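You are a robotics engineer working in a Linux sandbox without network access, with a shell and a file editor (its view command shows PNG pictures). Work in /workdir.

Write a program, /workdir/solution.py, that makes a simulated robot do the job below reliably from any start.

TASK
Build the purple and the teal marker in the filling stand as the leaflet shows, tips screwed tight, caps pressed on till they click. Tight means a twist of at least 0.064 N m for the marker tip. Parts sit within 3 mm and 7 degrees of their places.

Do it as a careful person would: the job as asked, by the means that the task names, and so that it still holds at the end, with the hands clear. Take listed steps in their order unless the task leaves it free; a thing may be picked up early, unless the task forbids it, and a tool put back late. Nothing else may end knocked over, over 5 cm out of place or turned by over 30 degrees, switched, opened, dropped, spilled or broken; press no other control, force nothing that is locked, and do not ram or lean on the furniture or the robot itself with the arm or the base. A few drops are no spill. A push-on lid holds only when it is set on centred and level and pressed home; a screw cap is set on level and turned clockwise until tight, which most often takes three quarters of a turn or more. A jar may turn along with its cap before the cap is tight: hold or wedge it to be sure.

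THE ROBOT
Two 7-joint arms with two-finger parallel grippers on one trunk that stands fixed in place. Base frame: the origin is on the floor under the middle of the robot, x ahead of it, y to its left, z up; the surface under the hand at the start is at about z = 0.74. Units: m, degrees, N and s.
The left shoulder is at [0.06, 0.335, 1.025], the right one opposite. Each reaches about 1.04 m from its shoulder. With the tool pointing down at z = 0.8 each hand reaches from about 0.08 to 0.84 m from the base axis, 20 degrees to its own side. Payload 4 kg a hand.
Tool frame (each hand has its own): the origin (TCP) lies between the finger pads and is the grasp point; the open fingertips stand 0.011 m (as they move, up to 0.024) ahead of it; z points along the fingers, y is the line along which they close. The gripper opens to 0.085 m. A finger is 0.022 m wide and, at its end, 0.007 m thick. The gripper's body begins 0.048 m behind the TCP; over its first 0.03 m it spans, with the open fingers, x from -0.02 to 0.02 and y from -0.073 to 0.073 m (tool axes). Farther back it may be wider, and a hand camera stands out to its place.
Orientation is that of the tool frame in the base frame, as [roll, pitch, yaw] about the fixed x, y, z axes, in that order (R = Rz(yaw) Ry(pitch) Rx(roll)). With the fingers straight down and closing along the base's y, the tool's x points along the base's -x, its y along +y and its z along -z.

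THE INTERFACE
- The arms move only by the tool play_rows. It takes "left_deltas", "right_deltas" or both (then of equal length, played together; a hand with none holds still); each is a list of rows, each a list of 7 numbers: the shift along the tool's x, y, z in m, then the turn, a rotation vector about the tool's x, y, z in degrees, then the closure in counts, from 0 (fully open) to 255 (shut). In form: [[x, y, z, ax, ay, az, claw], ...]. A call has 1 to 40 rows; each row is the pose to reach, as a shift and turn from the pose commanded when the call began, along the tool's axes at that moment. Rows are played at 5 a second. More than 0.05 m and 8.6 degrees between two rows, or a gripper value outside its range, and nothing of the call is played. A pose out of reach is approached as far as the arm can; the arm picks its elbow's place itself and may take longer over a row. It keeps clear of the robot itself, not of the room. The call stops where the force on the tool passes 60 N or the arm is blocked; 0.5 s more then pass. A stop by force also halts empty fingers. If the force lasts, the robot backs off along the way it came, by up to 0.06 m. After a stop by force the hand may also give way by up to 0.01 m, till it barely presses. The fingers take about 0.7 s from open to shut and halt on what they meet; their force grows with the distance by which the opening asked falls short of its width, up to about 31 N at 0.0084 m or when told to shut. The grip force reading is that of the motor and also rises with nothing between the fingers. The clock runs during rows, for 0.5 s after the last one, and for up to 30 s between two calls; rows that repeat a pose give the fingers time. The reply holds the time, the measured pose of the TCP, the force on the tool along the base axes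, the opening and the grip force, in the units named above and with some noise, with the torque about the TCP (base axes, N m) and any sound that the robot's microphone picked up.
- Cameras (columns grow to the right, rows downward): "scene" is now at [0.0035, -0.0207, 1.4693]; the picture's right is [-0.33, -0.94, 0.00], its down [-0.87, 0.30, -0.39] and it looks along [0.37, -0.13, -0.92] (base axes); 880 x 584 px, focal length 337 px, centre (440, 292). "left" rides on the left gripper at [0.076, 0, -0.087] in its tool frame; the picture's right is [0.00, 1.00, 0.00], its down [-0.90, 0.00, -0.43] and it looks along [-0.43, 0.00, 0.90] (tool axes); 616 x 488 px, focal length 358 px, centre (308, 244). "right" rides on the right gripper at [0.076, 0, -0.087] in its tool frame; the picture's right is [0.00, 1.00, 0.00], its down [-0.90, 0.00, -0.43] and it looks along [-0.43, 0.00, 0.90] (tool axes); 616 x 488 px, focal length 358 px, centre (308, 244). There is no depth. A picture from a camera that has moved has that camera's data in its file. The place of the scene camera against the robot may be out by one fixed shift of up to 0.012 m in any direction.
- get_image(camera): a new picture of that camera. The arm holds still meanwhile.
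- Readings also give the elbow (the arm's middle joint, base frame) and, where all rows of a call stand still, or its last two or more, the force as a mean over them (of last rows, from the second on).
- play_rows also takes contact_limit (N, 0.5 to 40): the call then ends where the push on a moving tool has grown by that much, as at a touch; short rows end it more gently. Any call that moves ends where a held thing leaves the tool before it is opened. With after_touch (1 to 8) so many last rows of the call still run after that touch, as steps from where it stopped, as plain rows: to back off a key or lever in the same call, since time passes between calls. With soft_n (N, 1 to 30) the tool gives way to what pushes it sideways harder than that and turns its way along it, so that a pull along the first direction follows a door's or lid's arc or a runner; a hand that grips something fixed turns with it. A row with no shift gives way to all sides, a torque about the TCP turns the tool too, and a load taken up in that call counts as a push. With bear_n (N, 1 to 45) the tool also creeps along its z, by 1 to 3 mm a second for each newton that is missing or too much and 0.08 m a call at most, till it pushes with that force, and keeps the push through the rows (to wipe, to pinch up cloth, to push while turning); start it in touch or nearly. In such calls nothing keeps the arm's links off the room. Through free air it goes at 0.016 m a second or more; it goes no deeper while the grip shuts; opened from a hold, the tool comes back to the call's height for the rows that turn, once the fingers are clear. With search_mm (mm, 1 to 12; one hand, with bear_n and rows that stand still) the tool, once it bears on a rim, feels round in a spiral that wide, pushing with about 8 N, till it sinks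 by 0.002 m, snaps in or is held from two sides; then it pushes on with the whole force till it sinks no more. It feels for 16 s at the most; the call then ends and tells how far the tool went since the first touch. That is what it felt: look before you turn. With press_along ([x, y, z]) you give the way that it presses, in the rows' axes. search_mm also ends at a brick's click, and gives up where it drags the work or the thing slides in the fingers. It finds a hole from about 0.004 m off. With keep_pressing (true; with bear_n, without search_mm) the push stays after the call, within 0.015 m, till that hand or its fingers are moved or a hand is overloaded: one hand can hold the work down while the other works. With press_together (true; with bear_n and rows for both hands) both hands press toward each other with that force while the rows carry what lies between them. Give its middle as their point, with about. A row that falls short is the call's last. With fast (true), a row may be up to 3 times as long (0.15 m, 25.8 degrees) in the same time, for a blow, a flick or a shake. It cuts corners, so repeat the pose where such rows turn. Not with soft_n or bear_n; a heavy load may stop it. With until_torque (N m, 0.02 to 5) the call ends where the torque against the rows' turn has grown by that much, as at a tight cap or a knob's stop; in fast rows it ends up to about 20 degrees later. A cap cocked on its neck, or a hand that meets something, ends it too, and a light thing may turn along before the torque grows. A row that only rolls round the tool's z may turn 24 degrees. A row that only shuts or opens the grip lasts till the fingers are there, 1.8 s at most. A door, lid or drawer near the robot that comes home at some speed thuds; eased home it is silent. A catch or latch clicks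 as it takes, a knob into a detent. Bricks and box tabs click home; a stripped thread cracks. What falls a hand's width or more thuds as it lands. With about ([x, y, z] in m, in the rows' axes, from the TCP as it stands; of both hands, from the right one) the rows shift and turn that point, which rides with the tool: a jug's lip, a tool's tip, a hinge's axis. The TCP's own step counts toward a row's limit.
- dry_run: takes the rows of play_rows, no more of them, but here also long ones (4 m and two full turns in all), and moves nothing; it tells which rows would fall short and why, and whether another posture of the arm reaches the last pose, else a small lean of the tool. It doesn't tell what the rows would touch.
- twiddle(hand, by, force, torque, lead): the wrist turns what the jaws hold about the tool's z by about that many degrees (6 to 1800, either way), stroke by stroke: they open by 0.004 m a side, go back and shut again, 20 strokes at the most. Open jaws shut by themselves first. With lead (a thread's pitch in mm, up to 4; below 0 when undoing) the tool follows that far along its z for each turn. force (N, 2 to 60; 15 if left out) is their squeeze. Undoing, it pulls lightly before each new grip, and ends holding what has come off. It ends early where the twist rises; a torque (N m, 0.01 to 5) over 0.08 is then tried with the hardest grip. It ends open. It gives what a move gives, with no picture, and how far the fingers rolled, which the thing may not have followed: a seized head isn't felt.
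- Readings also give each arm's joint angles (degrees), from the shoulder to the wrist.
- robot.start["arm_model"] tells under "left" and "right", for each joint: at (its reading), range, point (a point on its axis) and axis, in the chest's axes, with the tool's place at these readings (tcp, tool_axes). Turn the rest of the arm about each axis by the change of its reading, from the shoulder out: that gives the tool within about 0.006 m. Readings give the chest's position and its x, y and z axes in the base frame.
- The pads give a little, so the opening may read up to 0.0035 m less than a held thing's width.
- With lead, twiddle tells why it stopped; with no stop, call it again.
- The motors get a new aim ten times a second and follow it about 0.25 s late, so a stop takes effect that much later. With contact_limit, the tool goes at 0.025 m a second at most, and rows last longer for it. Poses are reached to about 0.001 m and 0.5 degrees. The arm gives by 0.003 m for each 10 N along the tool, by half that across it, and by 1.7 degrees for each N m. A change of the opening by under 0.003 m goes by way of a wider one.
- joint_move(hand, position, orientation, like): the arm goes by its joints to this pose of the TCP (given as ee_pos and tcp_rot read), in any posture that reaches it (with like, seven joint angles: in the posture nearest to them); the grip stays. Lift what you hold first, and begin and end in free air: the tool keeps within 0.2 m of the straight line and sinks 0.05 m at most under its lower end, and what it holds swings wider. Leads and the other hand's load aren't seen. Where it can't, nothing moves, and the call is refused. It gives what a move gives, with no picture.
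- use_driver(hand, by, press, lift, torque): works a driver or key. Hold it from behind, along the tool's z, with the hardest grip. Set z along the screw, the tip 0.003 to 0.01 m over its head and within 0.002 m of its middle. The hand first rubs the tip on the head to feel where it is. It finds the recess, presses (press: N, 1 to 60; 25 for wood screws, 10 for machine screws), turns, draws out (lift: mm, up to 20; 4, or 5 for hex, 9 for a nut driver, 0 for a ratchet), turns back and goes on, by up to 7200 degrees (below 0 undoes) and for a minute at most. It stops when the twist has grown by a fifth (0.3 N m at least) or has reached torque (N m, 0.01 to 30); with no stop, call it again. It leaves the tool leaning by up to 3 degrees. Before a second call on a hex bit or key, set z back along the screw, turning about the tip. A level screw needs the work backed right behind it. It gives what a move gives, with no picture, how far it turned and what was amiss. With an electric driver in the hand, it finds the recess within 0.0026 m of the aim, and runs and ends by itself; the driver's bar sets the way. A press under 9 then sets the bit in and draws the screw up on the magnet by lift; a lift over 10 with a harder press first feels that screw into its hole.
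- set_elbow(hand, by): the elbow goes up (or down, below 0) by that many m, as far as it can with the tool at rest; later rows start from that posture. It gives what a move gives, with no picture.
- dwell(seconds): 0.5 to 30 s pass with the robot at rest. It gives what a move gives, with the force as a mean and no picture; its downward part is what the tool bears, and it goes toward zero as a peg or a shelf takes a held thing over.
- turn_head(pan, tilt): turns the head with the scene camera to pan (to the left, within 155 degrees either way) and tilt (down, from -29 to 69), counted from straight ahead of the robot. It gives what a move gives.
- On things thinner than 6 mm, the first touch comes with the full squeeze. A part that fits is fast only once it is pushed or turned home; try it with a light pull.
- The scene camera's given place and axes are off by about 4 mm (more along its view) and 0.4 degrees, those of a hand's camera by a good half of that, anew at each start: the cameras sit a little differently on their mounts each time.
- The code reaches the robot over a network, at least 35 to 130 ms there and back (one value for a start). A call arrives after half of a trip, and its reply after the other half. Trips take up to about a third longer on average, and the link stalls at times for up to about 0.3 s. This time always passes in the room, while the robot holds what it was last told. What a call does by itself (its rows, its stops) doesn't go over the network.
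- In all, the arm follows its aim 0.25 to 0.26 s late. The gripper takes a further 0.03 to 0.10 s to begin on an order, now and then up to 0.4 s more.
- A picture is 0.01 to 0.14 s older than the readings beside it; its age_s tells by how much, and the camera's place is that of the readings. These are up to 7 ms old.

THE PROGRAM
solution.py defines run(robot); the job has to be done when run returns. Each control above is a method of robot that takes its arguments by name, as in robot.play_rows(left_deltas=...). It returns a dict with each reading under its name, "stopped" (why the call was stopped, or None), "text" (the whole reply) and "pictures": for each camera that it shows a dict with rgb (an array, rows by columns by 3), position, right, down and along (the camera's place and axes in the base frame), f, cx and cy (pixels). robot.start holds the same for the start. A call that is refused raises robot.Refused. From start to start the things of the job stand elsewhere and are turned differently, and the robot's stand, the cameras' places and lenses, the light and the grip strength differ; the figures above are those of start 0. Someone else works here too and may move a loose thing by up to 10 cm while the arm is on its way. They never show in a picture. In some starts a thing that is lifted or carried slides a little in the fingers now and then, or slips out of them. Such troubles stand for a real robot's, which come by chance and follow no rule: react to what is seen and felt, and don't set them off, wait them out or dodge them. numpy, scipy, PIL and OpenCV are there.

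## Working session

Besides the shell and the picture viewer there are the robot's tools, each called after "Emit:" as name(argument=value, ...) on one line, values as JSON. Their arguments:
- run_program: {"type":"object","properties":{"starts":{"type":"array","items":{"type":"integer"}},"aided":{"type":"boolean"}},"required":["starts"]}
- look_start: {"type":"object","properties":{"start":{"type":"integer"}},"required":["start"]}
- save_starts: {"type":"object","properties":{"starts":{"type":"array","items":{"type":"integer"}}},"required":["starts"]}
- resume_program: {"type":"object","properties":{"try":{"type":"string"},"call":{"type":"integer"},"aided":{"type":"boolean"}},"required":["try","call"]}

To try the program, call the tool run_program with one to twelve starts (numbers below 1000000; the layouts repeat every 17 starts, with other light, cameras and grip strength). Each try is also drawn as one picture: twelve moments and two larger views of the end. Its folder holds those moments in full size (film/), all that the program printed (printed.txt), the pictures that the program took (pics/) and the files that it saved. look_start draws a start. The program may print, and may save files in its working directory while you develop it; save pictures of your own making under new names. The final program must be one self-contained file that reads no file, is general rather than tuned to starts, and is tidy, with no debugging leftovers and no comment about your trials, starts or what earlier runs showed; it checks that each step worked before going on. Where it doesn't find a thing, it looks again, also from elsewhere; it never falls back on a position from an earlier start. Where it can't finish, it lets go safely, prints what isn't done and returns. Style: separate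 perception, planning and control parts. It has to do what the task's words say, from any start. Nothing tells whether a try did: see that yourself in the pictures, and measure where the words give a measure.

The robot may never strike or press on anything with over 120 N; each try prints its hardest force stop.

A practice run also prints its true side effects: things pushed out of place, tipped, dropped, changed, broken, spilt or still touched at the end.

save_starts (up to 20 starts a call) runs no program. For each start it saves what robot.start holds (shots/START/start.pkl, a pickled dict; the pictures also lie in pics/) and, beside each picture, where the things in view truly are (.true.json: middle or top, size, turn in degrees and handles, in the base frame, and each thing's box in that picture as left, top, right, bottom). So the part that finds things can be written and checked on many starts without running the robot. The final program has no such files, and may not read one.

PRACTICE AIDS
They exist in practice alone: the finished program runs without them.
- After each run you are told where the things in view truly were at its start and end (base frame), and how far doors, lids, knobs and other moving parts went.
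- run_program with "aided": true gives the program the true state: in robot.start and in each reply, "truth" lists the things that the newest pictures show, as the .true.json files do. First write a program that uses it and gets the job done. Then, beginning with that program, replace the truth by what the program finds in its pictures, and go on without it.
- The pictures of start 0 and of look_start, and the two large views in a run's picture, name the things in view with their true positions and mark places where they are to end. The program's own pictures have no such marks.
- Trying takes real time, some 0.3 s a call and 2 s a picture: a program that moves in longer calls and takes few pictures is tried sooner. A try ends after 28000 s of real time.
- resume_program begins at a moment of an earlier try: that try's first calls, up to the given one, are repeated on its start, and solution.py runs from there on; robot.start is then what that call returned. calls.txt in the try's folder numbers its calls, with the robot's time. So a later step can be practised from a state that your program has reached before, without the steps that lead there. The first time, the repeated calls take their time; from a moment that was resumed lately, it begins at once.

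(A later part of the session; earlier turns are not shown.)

View /workdir/work/a.png

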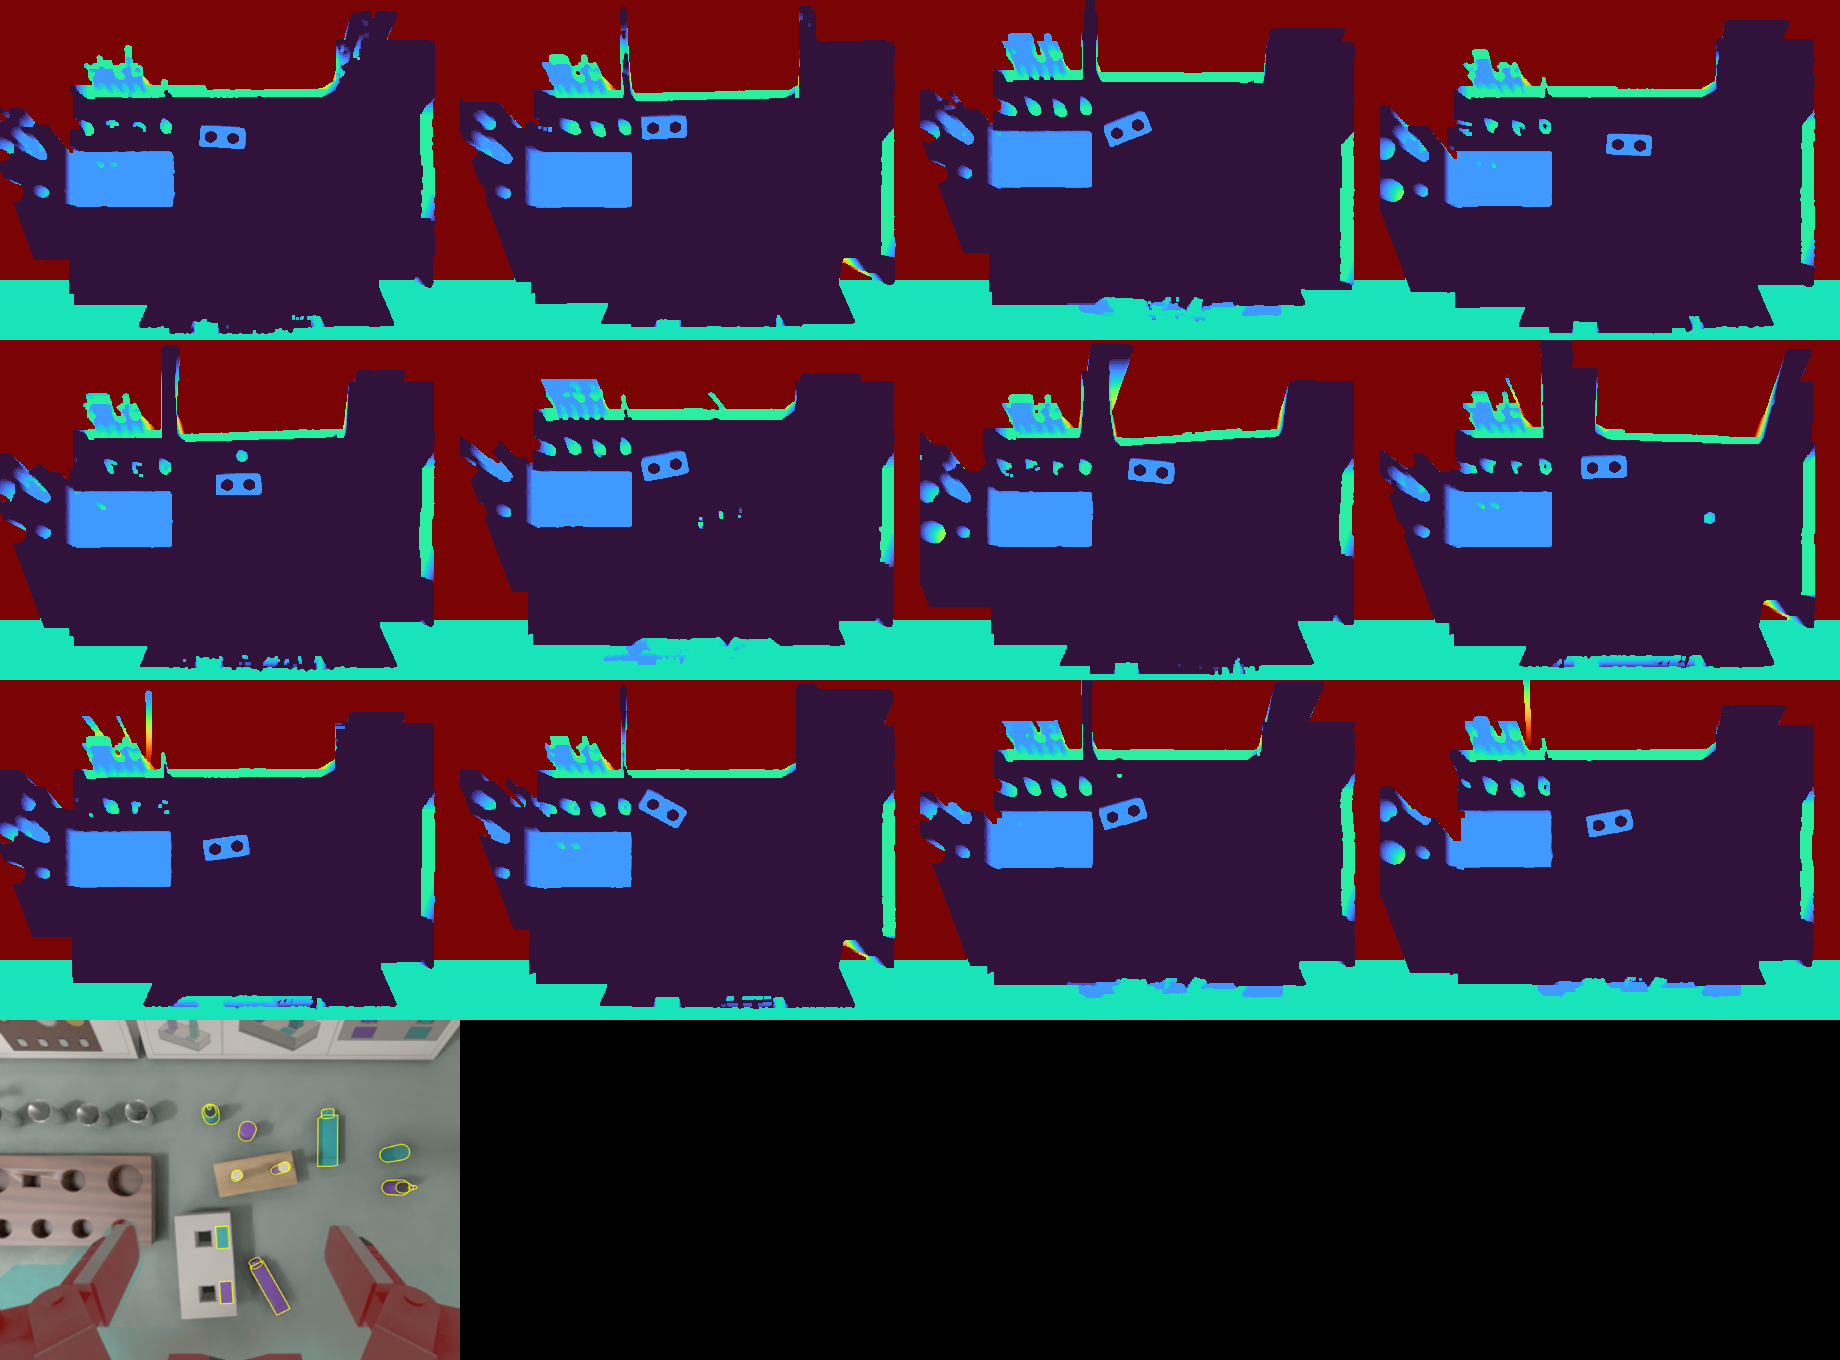

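```bash
cd /workdir && ls -la src dev work && cat src/10_geometry.py src/20_models.py
```

```text
dev:
total 16
drwxr-xr-x 2 agent agent 4096 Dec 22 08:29 .
drwxr-xr-x 9 agent agent 4096 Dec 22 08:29 ..
-rw-r--r-- 1 agent agent 1934 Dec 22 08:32 rec.py
-rw-r--r-- 1 agent agent 1165 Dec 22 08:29 survey.py

src:
total 60
drwxr-xr-x 2 agent agent  4096 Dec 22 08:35 .
drwxr-xr-x 9 agent agent  4096 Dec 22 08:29 ..
-rw-r--r-- 1 agent agent  3339 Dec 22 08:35 10_geometry.py
-rw-r--r-- 1 agent agent  6653 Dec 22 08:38 20_models.py
-rw-r--r-- 1 agent agent  5031 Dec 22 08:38 30_pictures.py
-rw-r--r-- 1 agent agent 10065 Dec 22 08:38 31_fitting.py
-rw-r--r-- 1 agent agent  7005 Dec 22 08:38 32_finding.py
-rw-r--r-- 1 agent agent  4694 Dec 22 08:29 41_paths.py
-rw-r--r-- 1 agent agent  2532 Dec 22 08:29 50_arm.py

work:
total 9236
drwxr-xr-x 2 agent agent    4096 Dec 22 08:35 .
drwxr-xr-x 9 agent agent    4096 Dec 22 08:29 ..
-rw-r--r-- 1 agent agent  370464 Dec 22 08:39 a.png
-rw-r--r-- 1 agent agent  248567 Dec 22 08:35 b.png
-rw-r--r-- 1 agent agent    3149 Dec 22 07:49 base.py
-rw-r--r-- 1 agent agent  725497 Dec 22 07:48 c.png
-rw-r--r-- 1 agent agent    4771 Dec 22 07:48 core0.py
-rw-r--r-- 1 agent agent 1228547 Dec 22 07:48 d.png
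-rw-r--r-- 1 agent agent     628 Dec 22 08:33 data.py
-rw-r--r-- 1 agent agent 1031455 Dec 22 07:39 leaf0.png
-rw-r--r-- 1 agent agent    1863 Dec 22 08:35 lib.py
-rw-r--r-- 1 agent agent     561 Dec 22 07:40 mont.py
-rw-r--r-- 1 agent agent     176 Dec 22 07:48 mount0.npy
-rw-r--r-- 1 agent agent     192 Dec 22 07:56 pr.sh
-rw-r--r-- 1 agent agent 2100390 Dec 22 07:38 sc0.png
-rw-r--r-- 1 agent agent 1966420 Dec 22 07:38 sc1.png
-rw-r--r-- 1 agent agent 1693660 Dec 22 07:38 sc2.png
-rw-r--r-- 1 agent agent    1098 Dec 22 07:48 t1.py
-rw-r--r-- 1 agent agent    1656 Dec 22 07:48 t2.py
-rw-r--r-- 1 agent agent     589 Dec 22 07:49 t3.py
-rw-r--r-- 1 agent agent    1650 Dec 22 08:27 t4.py
-rw-r--r-- 1 agent agent    1028 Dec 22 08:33 t5.py
-rw-r--r-- 1 agent agent     874 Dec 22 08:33 t6.py
-rw-r--r-- 1 agent agent    1480 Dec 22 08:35 t7.py
-rw-r--r-- 1 agent agent     947 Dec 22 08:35 t8.py
-rw-r--r-- 1 agent agent    1106 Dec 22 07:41 vis.py
"""Builds the purple and the teal marker in the filling stand.

The file has five parts: geometry, models of the things and of the hand, perception (what is
where), planning (how to take, carry and set it), and control (the arms and the job itself).
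Poses are 4 x 4 matrices in the base frame; lengths are in metres and angles in degrees.
"""
import itertools
from dataclasses import dataclass, replace
from functools import cached_property

import cv2
import numpy as np
from scipy.optimize import least_squares
from scipy.spatial.transform import Rotation

# ======================================================================================
# Geometry
# ======================================================================================

UP = np.array([0.0, 0.0, 1.0])
POINTING_DOWN = np.diag([-1.0, 1.0, -1.0, 1.0])


def unit(vector):
    return vector / max(np.linalg.norm(vector), 1e-12)


def wrap(angle):
    return (angle + 180.0) % 360.0 - 180.0


def angle_about(axis, first, second):
    """The angle from one vector to another, about an axis square to both."""
    return np.degrees(np.arctan2(np.cross(first, second) @ axis, first @ second))


def shift(x=0.0, y=0.0, z=0.0):
    pose = np.eye(4)
    pose[:3, 3] = x, y, z
    return pose


def turn(x=0.0, y=0.0, z=0.0):
    """The turn by a rotation vector."""
    pose = np.eye(4)
    pose[:3, :3] = cv2.Rodrigues(np.radians([x, y, z]))[0]
    return pose


def swing(start, end):
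    """The shortest turn that takes one unit vector to another."""
    axis = np.cross(start, end)
    return turn(*unit(axis) * np.degrees(np.arctan2(np.linalg.norm(axis), start @ end)))


def inverse(pose):
    result = np.eye(4)
    result[:3, :3] = pose[:3, :3].T
    result[:3, 3] = -pose[:3, 3] @ pose[:3, :3]
    return result


def transform(pose, points):
    return np.asarray(points) @ pose[:3, :3].T + pose[:3, 3]


def placed(pose, position):
    """The same orientation at another position."""
    result = pose.copy()
    result[:3, 3] = position
    return result


def raised(pose, height):
    return shift(z=height) @ pose


def turn_vector(pose):
    return Rotation.from_matrix(pose[:3, :3]).as_rotvec(degrees=True)


def gap(first, second):
    """The distance and the angle between two poses."""
    step = inverse(first) @ second
    return np.linalg.norm(step[:3, 3]), np.linalg.norm(turn_vector(step))


def blend(first, second, share):
    step = inverse(first) @ second
    return first @ shift(*step[:3, 3] * share) @ turn(*turn_vector(step) * share)


def tilt(pose):
    """The angle between the z axis of a pose and straight up."""
    return np.degrees(np.arccos(np.clip(pose[2, 2], -1.0, 1.0)))


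def heading(vector):
    return np.degrees(np.arctan2(vector[1], vector[0]))


def box(xs, ys, zs):
    return np.array(list(itertools.product(xs, ys, zs)), float)


def lathe(*profile, sides=32):
    """The corners of a body of revolution about z, from (radius, height) pairs."""
    angles = np.arange(sides) * 2 * np.pi / sides
    return np.array([[r * np.cos(a), r * np.sin(a), z] for r, z in profile for a in angles])


def lattice(xs, ys, zs, spacing):
    """Points that fill a box."""
    ticks = [np.linspace(a, b, int(np.ceil(abs(b - a) / spacing)) + 1) for a, b in (xs, ys, zs)]
    return np.stack(np.meshgrid(*ticks), -1).reshape(-1, 3)


# ======================================================================================
# Models of the things and of the hand
# ======================================================================================

COLOURS = ("purple", "teal")
NOMINAL_TABLE = 0.74


@dataclass(frozen=True, eq=False)
class Kind:
    """A kind of part. Its frame lies in the middle of its foot, with z along its axis."""
    name: str
    width: float
    length: float
    seat: float        # height of its foot over the stand's top in the finished marker
    mouth: float       # height of the rim that it has to pass on its way there
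    front: float       # how near to its foot the fingers may come
    pieces: tuple      # convex pieces: (corners, whether the piece has the marker's colour)


BARREL = Kind("barrel", 0.021, 0.086, -0.030, 0.0, 0.036, (
    (box((-0.0105, 0.0105), (-0.0105, 0.0105), (0.0, 0.076)), True),
    (lathe((0.0085, 0.076), (0.0085, 0.086)), True)))
CARTRIDGE = Kind("cartridge", 0.012, 0.088, -0.018, 0.056, 0.065, (
    (lathe((0.006, 0.0), (0.006, 0.004)), False),
    (lathe((0.006, 0.004), (0.006, 0.080)), True),
    (lathe((0.006, 0.080), (0.006, 0.088)), False)))
TIP = Kind("tip", 0.023, 0.055, 0.0463, 0.056, 0.005, (
    (lathe((0.0115, 0.0), (0.0115, 0.027), (0.0105, 0.028)), True),
    (lathe((0.0082, 0.028), (0.0082, 0.034), (0.0038, 0.046)), False),
    (lathe((0.0025, 0.046), (0.0025, 0.054), sides=12), True)))
CAP = Kind("cap", 0.023, 0.033, 0.0745, 0.082, 0.007, (
    (lathe((0.0115, 0.0), (0.0115, 0.032), (0.0105, 0.033)), True),))
BUILD_ORDER = (BARREL, CARTRIDGE, TIP, CAP)

# The stand's frame lies in the middle of its top, with x from the purple to the teal socket.
STAND_SIZE = (0.150, 0.075, 0.038)
SOCKET_X = {"purple": -0.040, "teal": 0.040}
PATCHES = {colour: box((x - 0.016, x + 0.016), (-0.034, -0.017), (0.0004,))
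           for colour, x in SOCKET_X.items()}
BLOCK_HEIGHT = 0.028
BLOCK_FLOOR = 0.006


@dataclass(frozen=True, eq=False)
class Part:
    kind: Kind
    colour: str
    pose: np.ndarray
    bare: tuple = (0.0, 1.0)    # the stretch of its axis that no other thing covers

    def __str__(self):
        return f"{self.colour} {self.kind.name}"

    def at(self, pose):
        return replace(self, pose=pose)

    def pieces(self):
        """The convex pieces that show: (corners in the base frame, colour, whether they have it)."""
        pieces = []
        for corners, coloured in self.kind.pieces:
            heights = np.minimum(np.maximum(corners[:, 2], self.bare[0]), self.bare[1])
            if np.ptp(heights) > 0.001:
                pieces.append((transform(self.pose, np.c_[corners[:, :2], heights]),
                               self.colour, coloured))
        return pieces

    def corners(self):
        return transform(self.pose, np.vstack([corners for corners, _ in self.kind.pieces]))

    def solids(self):
        return [self.corners()]

    def middle(self):
        return transform(self.pose, UP * self.kind.length / 2)

    def lying(self):
        return abs(self.pose[2, 2]) < 0.7


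def stacked(parts):
    """The parts of a marker, each cut down to what shows of it."""
    result = []
    for index, part in enumerate(parts):
        sunk = part.kind.mouth - part.kind.seat if part.kind in (BARREL, CARTRIDGE) else 0.0
        covers = [(inverse(part.pose) @ above.pose)[2, 3]
                  for above in parts[index + 1:] if above.kind in (TIP, CAP)]
        result.append(replace(part, bare=(sunk, min(covers, default=1.0))))
    return result


@dataclass(frozen=True, eq=False)
class Stand:
    pose: np.ndarray
    built: tuple = ()           # the parts that stand in it, with poses in its own frame

    def at(self, pose):
        return replace(self, pose=pose)

    def marker(self, colour):
        return [part.at(self.pose @ part.pose) for part in self.built if part.colour == colour]

    def with_marker(self, colour, parts):
        return replace(self, built=(
            *(part for part in self.built if part.colour != colour),
            *(part.at(inverse(self.pose) @ part.pose) for part in stacked(parts))))

    def seat(self, kind, colour):
        """A part as it sits in the finished marker."""
        barrel = self.marker(colour)[:1] if kind is not BARREL else []
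        base = barrel[0].pose if barrel else self.pose @ shift(x=SOCKET_X[colour], z=BARREL.seat)
        return Part(kind, colour, base @ shift(z=kind.seat - BARREL.seat))

    def parts(self):
        return [part for colour in COLOURS for part in self.marker(colour)]

    def pieces(self):
        return ([(transform(self.pose, PATCHES[colour]), colour, True) for colour in COLOURS]
                + [piece for part in self.parts() for piece in part.pieces()])

    def solids(self):
        x, y, z = STAND_SIZE
        body = transform(self.pose, box((-x / 2, x / 2), (-y / 2, y / 2), (-z, 0.0)))
        return [body] + [part.corners() for part in self.parts()]

    def middle(self):
        return self.pose[:3, 3]


FULL_OPENING = 0.0853
PAD_HALF_WIDTH = 0.011
CAMERA_IN_TOOL = np.array([0.076, 0.0, -0.087])
CAMERA_AXIS = np.array([-0.431, 0.0, 0.902])
WRIST_BEHIND_TCP = 0.31


def fingertip_reach(opening):
    """How far the fingertips stand ahead of the TCP."""
    return np.sqrt(0.0575 ** 2 - (opening / 2 - 0.0057) ** 2) - 0.033


def finger_boxes(opening):
    """The pads and their links, as (x, y, z) ranges in the tool frame."""
    tip, inner = fingertip_reach(opening), opening / 2
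    one_side = [((-0.011, 0.011), (inner, inner + 0.007), (tip - 0.018, tip)),
                ((-0.011, 0.011), (inner, inner + 0.013), (tip - 0.038, tip - 0.018)),
                ((-0.019, 0.019), (inner, inner + 0.021), (tip - 0.046, tip - 0.037)),
                ((-0.019, 0.019), (inner, inner + 0.033), (-0.048, tip - 0.045)),
                ((-0.020, 0.020), (0.006, 0.073), (-0.078, -0.048))]
    return one_side + [(xs, (-ys[1], -ys[0]), zs) for xs, ys, zs in one_side]


HAND_BODY = np.vstack([
    lattice((-0.038, 0.038), (-0.066, 0.066), (-0.100, -0.076), 0.012),
    lattice((0.055, 0.097), (-0.020, 0.020), (-0.108, -0.066), 0.010),
    lattice((-0.078, -0.035), (-0.022, 0.022), (-0.125, -0.085), 0.012),
    lattice((0.040, 0.088), (-0.048, 0.048), (-0.178, -0.132), 0.016),
    lathe(*[(0.047, -z) for z in np.arange(0.10, 0.37, 0.02)], sides=16)])


def hand_points(opening):
    """Points all over the hand and the wrist, in the tool frame."""
    fingers = [lattice(*ranges, 0.006 if ranges[0][1] < 0.015 else 0.011)
               for ranges in finger_boxes(opening)]
    return np.vstack(fingers + [HAND_BODY])
```

```bash
cd /workdir && cat src/30_pictures.py src/31_fitting.py
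```

```text
# ======================================================================================
# Perception: pictures
# ======================================================================================

TABLE_CHROMA = np.array([0.09, 0.0])    # what the table is white-balanced to
COLOUR_THRESHOLD = 0.28


def chroma(rgb):
    """Green against magenta and red against blue, whatever the brightness."""
    r, g, b = np.moveaxis(np.log(rgb + 6), -1, 0)
    return np.stack([g - (r + b) / 2, r - b], -1)


def colour_score(rgb, colour):
    """About 0.6 on a part of that colour and under 0.2 on anything else."""
    r, g, b = np.moveaxis(rgb, -1, 0)
    if colour == "teal":
        excess = np.minimum(g, 1.1 * b) - r
    else:
        excess = 1.1 * (np.minimum(b, 1.6 * r) - g - np.maximum(r - b, 0))
    return excess / (np.maximum(np.maximum(r, g), b) + 10)


def hull(pixels):
    return cv2.convexHull(pixels.astype(np.float32))[:, 0]


def fill(image, polygon, value):
    cv2.fillConvexPoly(image, np.round(polygon * 16).astype(np.int32), value, shift=4)


def grown(mask, radius):
    disc = cv2.getStructuringElement(cv2.MORPH_ELLIPSE, (2 * radius + 1,) * 2)
    return cv2.dilate(mask.astype(np.uint8), disc) > 0


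def outside_by(polygon, pixels):
    """How far each pixel lies outside a convex polygon; below zero inside."""
    sides = np.roll(polygon, -1, 0) - polygon
    normals = np.c_[sides[:, 1], -sides[:, 0]] / (np.linalg.norm(sides, axis=1)[:, None] + 1e-9)
    return (pixels @ normals.T - np.sum(normals * polygon, 1)).max(1)


class Camera:
    """What is learnt about a hand camera: its colour cast and how it sits on its mount."""

    def __init__(self, picture):
        self.gains = np.ones(3, np.float32)
        self.mount = np.eye(4)
        self.edge_bias = 0.3
        self.calibrated = False
        view = View(picture, self)
        pixels = view.project(lattice((0.25, 0.75), (-0.4, 0.4), (NOMINAL_TABLE,) * 2, 0.01))
        upper = view.contains(pixels) & (pixels[:, 1] < view.centre[1] + 40)
        green, red = np.median(chroma(view.sample(pixels[None, upper])[0]), 0) - TABLE_CHROMA
        self.gains = np.exp([-red / 2, -green, red / 2]).astype(np.float32)


class View:
    """One picture, with the pose, the opening and the load of the hand that took it."""

    def __init__(self, picture, camera, tool=None, opening=FULL_OPENING, load=None):
        self.camera, self.tool, self.opening, self.load = camera, tool, opening, load
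        self.rgb = np.asarray(picture["rgb"], np.float32) * camera.gains
        self.size = np.array(self.rgb.shape[1::-1])
        self.focal = picture["f"]
        self.centre = np.array([picture["cx"], picture["cy"]]) - 0.5
        self.given = shift(*picture["position"])
        self.given[:3, :3] = np.column_stack([picture[axis] for axis in ("right", "down", "along")])

    @property
    def pose(self):
        return self.given @ self.camera.mount

    def distance(self, point):
        return np.linalg.norm(point - self.pose[:3, 3])

    def project(self, points):
        local = transform(inverse(self.pose), points)
        return self.centre + self.focal * local[..., :2] / np.maximum(local[..., 2:], 0.02)

    def at_height(self, pixel, height):
        """Where the ray through a pixel meets a level plane."""
        ray = self.pose[:3, :3] @ np.append((pixel - self.centre) / self.focal, 1.0)
        return self.pose[:3, 3] + ray * (height - self.pose[2, 3]) / min(ray[2], -0.05)

    def contains(self, pixels, margin=3):
        return np.all((pixels >= margin) & (pixels <= self.size - 1 - margin), axis=-1)

    def sample(self, pixels):
        pixels = pixels.astype(np.float32)
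        return cv2.remap(self.rgb, pixels[..., 0], pixels[..., 1], cv2.INTER_LINEAR,
                         borderMode=cv2.BORDER_REPLICATE)

    @cached_property
    def fingers(self):
        """The pixels that the hand and its load may cover."""
        solids = [box(*ranges) for ranges in finger_boxes(self.opening)]
        if self.load:
            solids += self.load.solids()
        mask = np.zeros(self.rgb.shape[:2], np.uint8)
        for corners in solids:
            fill(mask, hull(self.project(transform(self.tool, corners))), 1)
        return grown(mask, 6)

    @cached_property
    def colours(self):
        smooth = cv2.GaussianBlur(self.rgb, (0, 0), 0.7)
        return {colour: colour_score(smooth, colour) > COLOUR_THRESHOLD for colour in COLOURS}

    @cached_property
    def tint(self):
        return chroma(cv2.GaussianBlur(self.rgb, (0, 0), 1.2)) - TABLE_CHROMA

    @cached_property
    def table(self):
        """The pixels that show bare table."""
        other = np.any(np.abs(self.tint) > (0.04, 0.28), axis=-1) | self.fingers
        return grown(~grown(other, 4), 4)

    @cached_property
    def wood(self):
        """The pixels that show a wooden block or board."""
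        other = (self.tint[..., 1] < 0.35) | (self.tint[..., 0] > 0.1) | self.fingers
        return grown(~grown(other, 4), 4)


# ======================================================================================
# Perception: fitting the models to pictures
# ======================================================================================

class Silhouette:
    """A convex piece of a thing as one view shows it."""

    def __init__(self, view, thing, corners, colour, coloured):
        pixels = view.project(corners)
        order = cv2.convexHull(pixels.astype(np.float32), returnPoints=False)[:, 0]
        self.thing, self.colour, self.coloured = thing, colour, coloured
        self.corners, self.polygon = corners[order], pixels[order]
        self.distance = view.distance(corners.mean(0))

    def near(self, low, high):
        return np.all(self.polygon.max(0) > low) and np.all(self.polygon.min(0) < high)

    def outline(self, spacing=2.5):
        """Points along the outline, and the outward directions there in the picture."""
        sides = np.roll(self.polygon, -1, 0) - self.polygon
        lengths = np.linalg.norm(sides, axis=1) + 1e-9
        ends = np.cumsum(lengths)
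        marks = np.arange(spacing / 2, ends[-1], max(spacing, ends[-1] / 150))
        side = np.searchsorted(ends, marks)
        share = (1 - (ends[side] - marks) / lengths[side])[:, None]
        points = (1 - share) * self.corners[side] + share * np.roll(self.corners, -1, 0)[side]
        return points, np.c_[sides[side, 1], -sides[side, 0]] / lengths[side, None]


def silhouettes(view, things):
    """The pieces of the things, from far to near."""
    pieces = [Silhouette(view, thing, *piece) for thing in things for piece in thing.pieces()]
    return sorted(pieces, key=lambda piece: -piece.distance)


def find_edges(view, pixels, normals, colour, reach):
    """Looks along each normal for the place where the colour ends, to a fraction of a pixel.
    Returns the distances to those places and whether each one was found."""
    offsets = np.arange(-reach - 3, reach + 3.01, 0.5)
    profiles = view.sample(pixels[:, None] + offsets[None, :, None] * normals[:, None])
    score = np.clip(colour_score(profiles, colour), 0, 0.6)
    drop = (score[:, :-12] + score[:, 2:-10] + score[:, 4:-8]
            - score[:, 8:-4] - score[:, 10:-2] - score[:, 12:])
    best = np.argmax(drop - 0.3 * np.abs(offsets[6:-6]) / reach, 1)
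    row = np.arange(len(pixels))
    window = profiles[row[:, None], best[:, None] + np.arange(13)]
    inner, outer = window[:, :3].mean(1), window[:, -3:].mean(1)
    found = ((colour_score(inner, colour) > COLOUR_THRESHOLD + 0.03)
             & (colour_score(outer, colour) < COLOUR_THRESHOLD - 0.03) & (drop[row, best] > 0.55))
    contrast = inner - outer
    cover = (np.einsum("nkc,nc->nk", window - outer[:, None], contrast)
             / (np.sum(contrast ** 2, 1)[:, None] + 1e-6))
    return offsets[best + 6] + (np.clip(cover[:, 2:11], -0.1, 1.1).sum(1) - 4.5) / 2, found


class Edges:
    """The colour edges of some things in one view, paired with points of their models."""

    def __init__(self, view, things, others, reach, held):
        self.view, self.expected, self.groups = view, 0, []
        pieces = silhouettes(view, [*things, *others])
        for piece in pieces:
            if piece.thing not in things or not piece.near(0, view.size):
                continue
            points, normals = piece.outline()
            pixels = view.project(points)
            clear = view.contains(pixels, 5)
            if not held:
                clear[clear] = ~view.fingers[tuple(np.round(pixels[clear]).astype(int).T[::-1])]
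            on_colour = np.zeros(len(points), bool)
            for other in pieces:
                if other is piece or not other.near(pixels.min(0) - 3, pixels.max(0) + 3):
                    continue
                outside = outside_by(other.polygon, pixels + 1.5 * normals)
                same = other.coloured and other.colour == piece.colour
                if same and not piece.coloured and other.distance > piece.distance:
                    on_colour |= outside < -1.5
                elif same or other.distance < piece.distance:
                    clear &= outside > 1.5
            if not piece.coloured:
                clear, normals = clear & on_colour, -normals
            if clear.any():
                points, pixels, normals = points[clear], pixels[clear], normals[clear]
                offsets, found = find_edges(view, pixels, normals, piece.colour, reach)
                self.expected += len(points)
                self.groups.append((things.index(piece.thing),
                                    transform(inverse(piece.thing.pose), points[found]),
                                    (pixels + offsets[:, None] * normals)[found], normals[found]))

    def errors(self, things):
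        return np.concatenate([np.zeros(0)] + [
            np.sum((self.view.project(transform(things[index].pose, points)) - pixels) * normals, 1)
            - self.view.camera.edge_bias for index, points, pixels, normals in self.groups])


@dataclass
class Fit:
    things: list
    matched: np.ndarray     # for each view, how many edge points lie on the fitted outline
    expected: np.ndarray    # and how many should

    @property
    def thing(self):
        return self.things[-1]

    def good(self, share=0.5, least=15):
        return self.matched.sum() >= max(share * self.expected.sum(), least)


def fit_edges(model, count, views, others=(), reaches=(8, 4, 2), held=False):
    """Fits model(values) -> things to the views. The values count in standard deviations."""
    def residuals(trial):
        things = model(trial)
        errors = np.concatenate([edge.errors(things) for edge in edges])
        return np.r_[np.sign(errors) * slack * np.sqrt(np.log1p((errors / slack) ** 2)), trial]

    values = np.zeros(count)
    for reach in reaches:
        edges = [Edges(view, model(values), others, reach, held) for view in views]
        slack = reach / 4
        values = least_squares(residuals, values, method="lm", max_nfev=30 * count, ftol=1e-4).x
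    things = model(values)
    return Fit(things, np.array([np.sum(np.abs(edge.errors(things)) < 1.0) for edge in edges]),
               np.array([edge.expected for edge in edges]))


def nudge(frame, values, spread):
    """A small motion along and about the axes of a frame, as a motion in the base frame."""
    amounts = values * np.array(spread)
    return frame @ shift(*amounts[:3]) @ turn(*amounts[3:]) @ inverse(frame)


def refine(thing, views, others, spread, frame=None, **options):
    """Fits one thing. The spread tells how far it may be off along and about the frame's axes."""
    frame = shift(*thing.middle()) if frame is None else frame
    return fit_edges(lambda values: [thing.at(nudge(frame, values, spread) @ thing.pose)],
                     6, views, others, **options)


ON_THE_LEVEL = (0.01, 0.01, 0.0, 0.0, 0.0, 10.0)


class Overlap:
    """How well one view shows a thing's pieces of a colour where they should be."""
    COLOURED, PLAIN, HIDDEN = 1, 2, 3

    def __init__(self, view, thing, colour, others=(), held=False):
        pieces = silhouettes(view, [thing, *others])
        own = [piece for piece in pieces if piece.thing is thing and piece.colour == colour]
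        pixels = np.vstack([piece.polygon for piece in own])
        low = np.maximum(pixels.min(0).astype(int) - 8, 0)
        high = np.minimum(pixels.max(0).astype(int) + 10, view.size)
        self.area = self.score = self.filled = self.on_table = 0.0
        self.seen = False
        if np.any(high - low < 10):
            return
        window = np.s_[low[1]:high[1], low[0]:high[0]]
        labels = np.zeros((high - low)[::-1], np.uint8)
        for piece in pieces:
            if piece in own:
                fill(labels, piece.polygon - low, self.COLOURED if piece.coloured else self.PLAIN)
            elif piece.near(low, high):
                fill(labels, piece.polygon - low, self.HIDDEN)
        if not held:
            labels[view.fingers[window]] = self.HIDDEN
        inside, plain, hidden = (labels == k for k in (self.COLOURED, self.PLAIN, self.HIDDEN))
        body = inside | plain
        self.area = inside.sum()
        whole = max(cv2.contourArea(piece.polygon.astype(np.float32)) for piece in own)
        self.seen = body.sum() > max(0.4 * whole, 60)
        if not self.seen:
            return
        coloured, table = view.colours[colour][window], view.table[window]
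        around = grown(body, 8) & ~body
        hits = np.sum(inside & coloured) + np.sum(plain & ~coloured & ~table)
        self.filled = hits / body.sum()
        self.score = hits / (body.sum() + np.sum(coloured & around & ~grown(hidden, 2)))
        self.on_table = np.mean(table[around])
        self.centroid = np.argwhere(inside if inside.any() else body).mean(0)[::-1] + low


def agreement(thing, colour, views, others=()):
    """The overlap score over all views that see the thing, from 0 to 1, with the worst quarter
    left out (something may stand in front). It takes two views."""
    overlaps = [Overlap(view, thing, colour, others) for view in views]
    scores = sorted(overlap.score for overlap in overlaps if overlap.seen)
    return np.mean(scores[len(scores) // 4:]) if len(scores) > 1 else 0.0


def calibrate(camera, stand, views, others, known_height):
    """Finds how the camera sits on its mount from views of the stand's two patches."""
    def model(values):
        camera.mount = start @ nudge(np.eye(4), values[6:12], (0.003,) * 3 + (0.3,) * 3)
        camera.edge_bias = 0.3 + 0.1 * values[12]
        spread = (0.01, 0.01, 0.0 if known_height else 0.003, 0.0, 0.0, 5.0)
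        return [stand.at(nudge(shift(*stand.middle()), values[:6], spread) @ stand.pose)]

    start = camera.mount
    fit = fit_edges(model, 13, views, others, reaches=(12, 6, 3, 2))
    seen = fit.expected > 30
    camera.calibrated = bool(seen.sum() > 2 and np.all(fit.matched[seen] > fit.expected[seen] / 2))
    if not camera.calibrated:
        camera.mount = start
    return fit.thing
```

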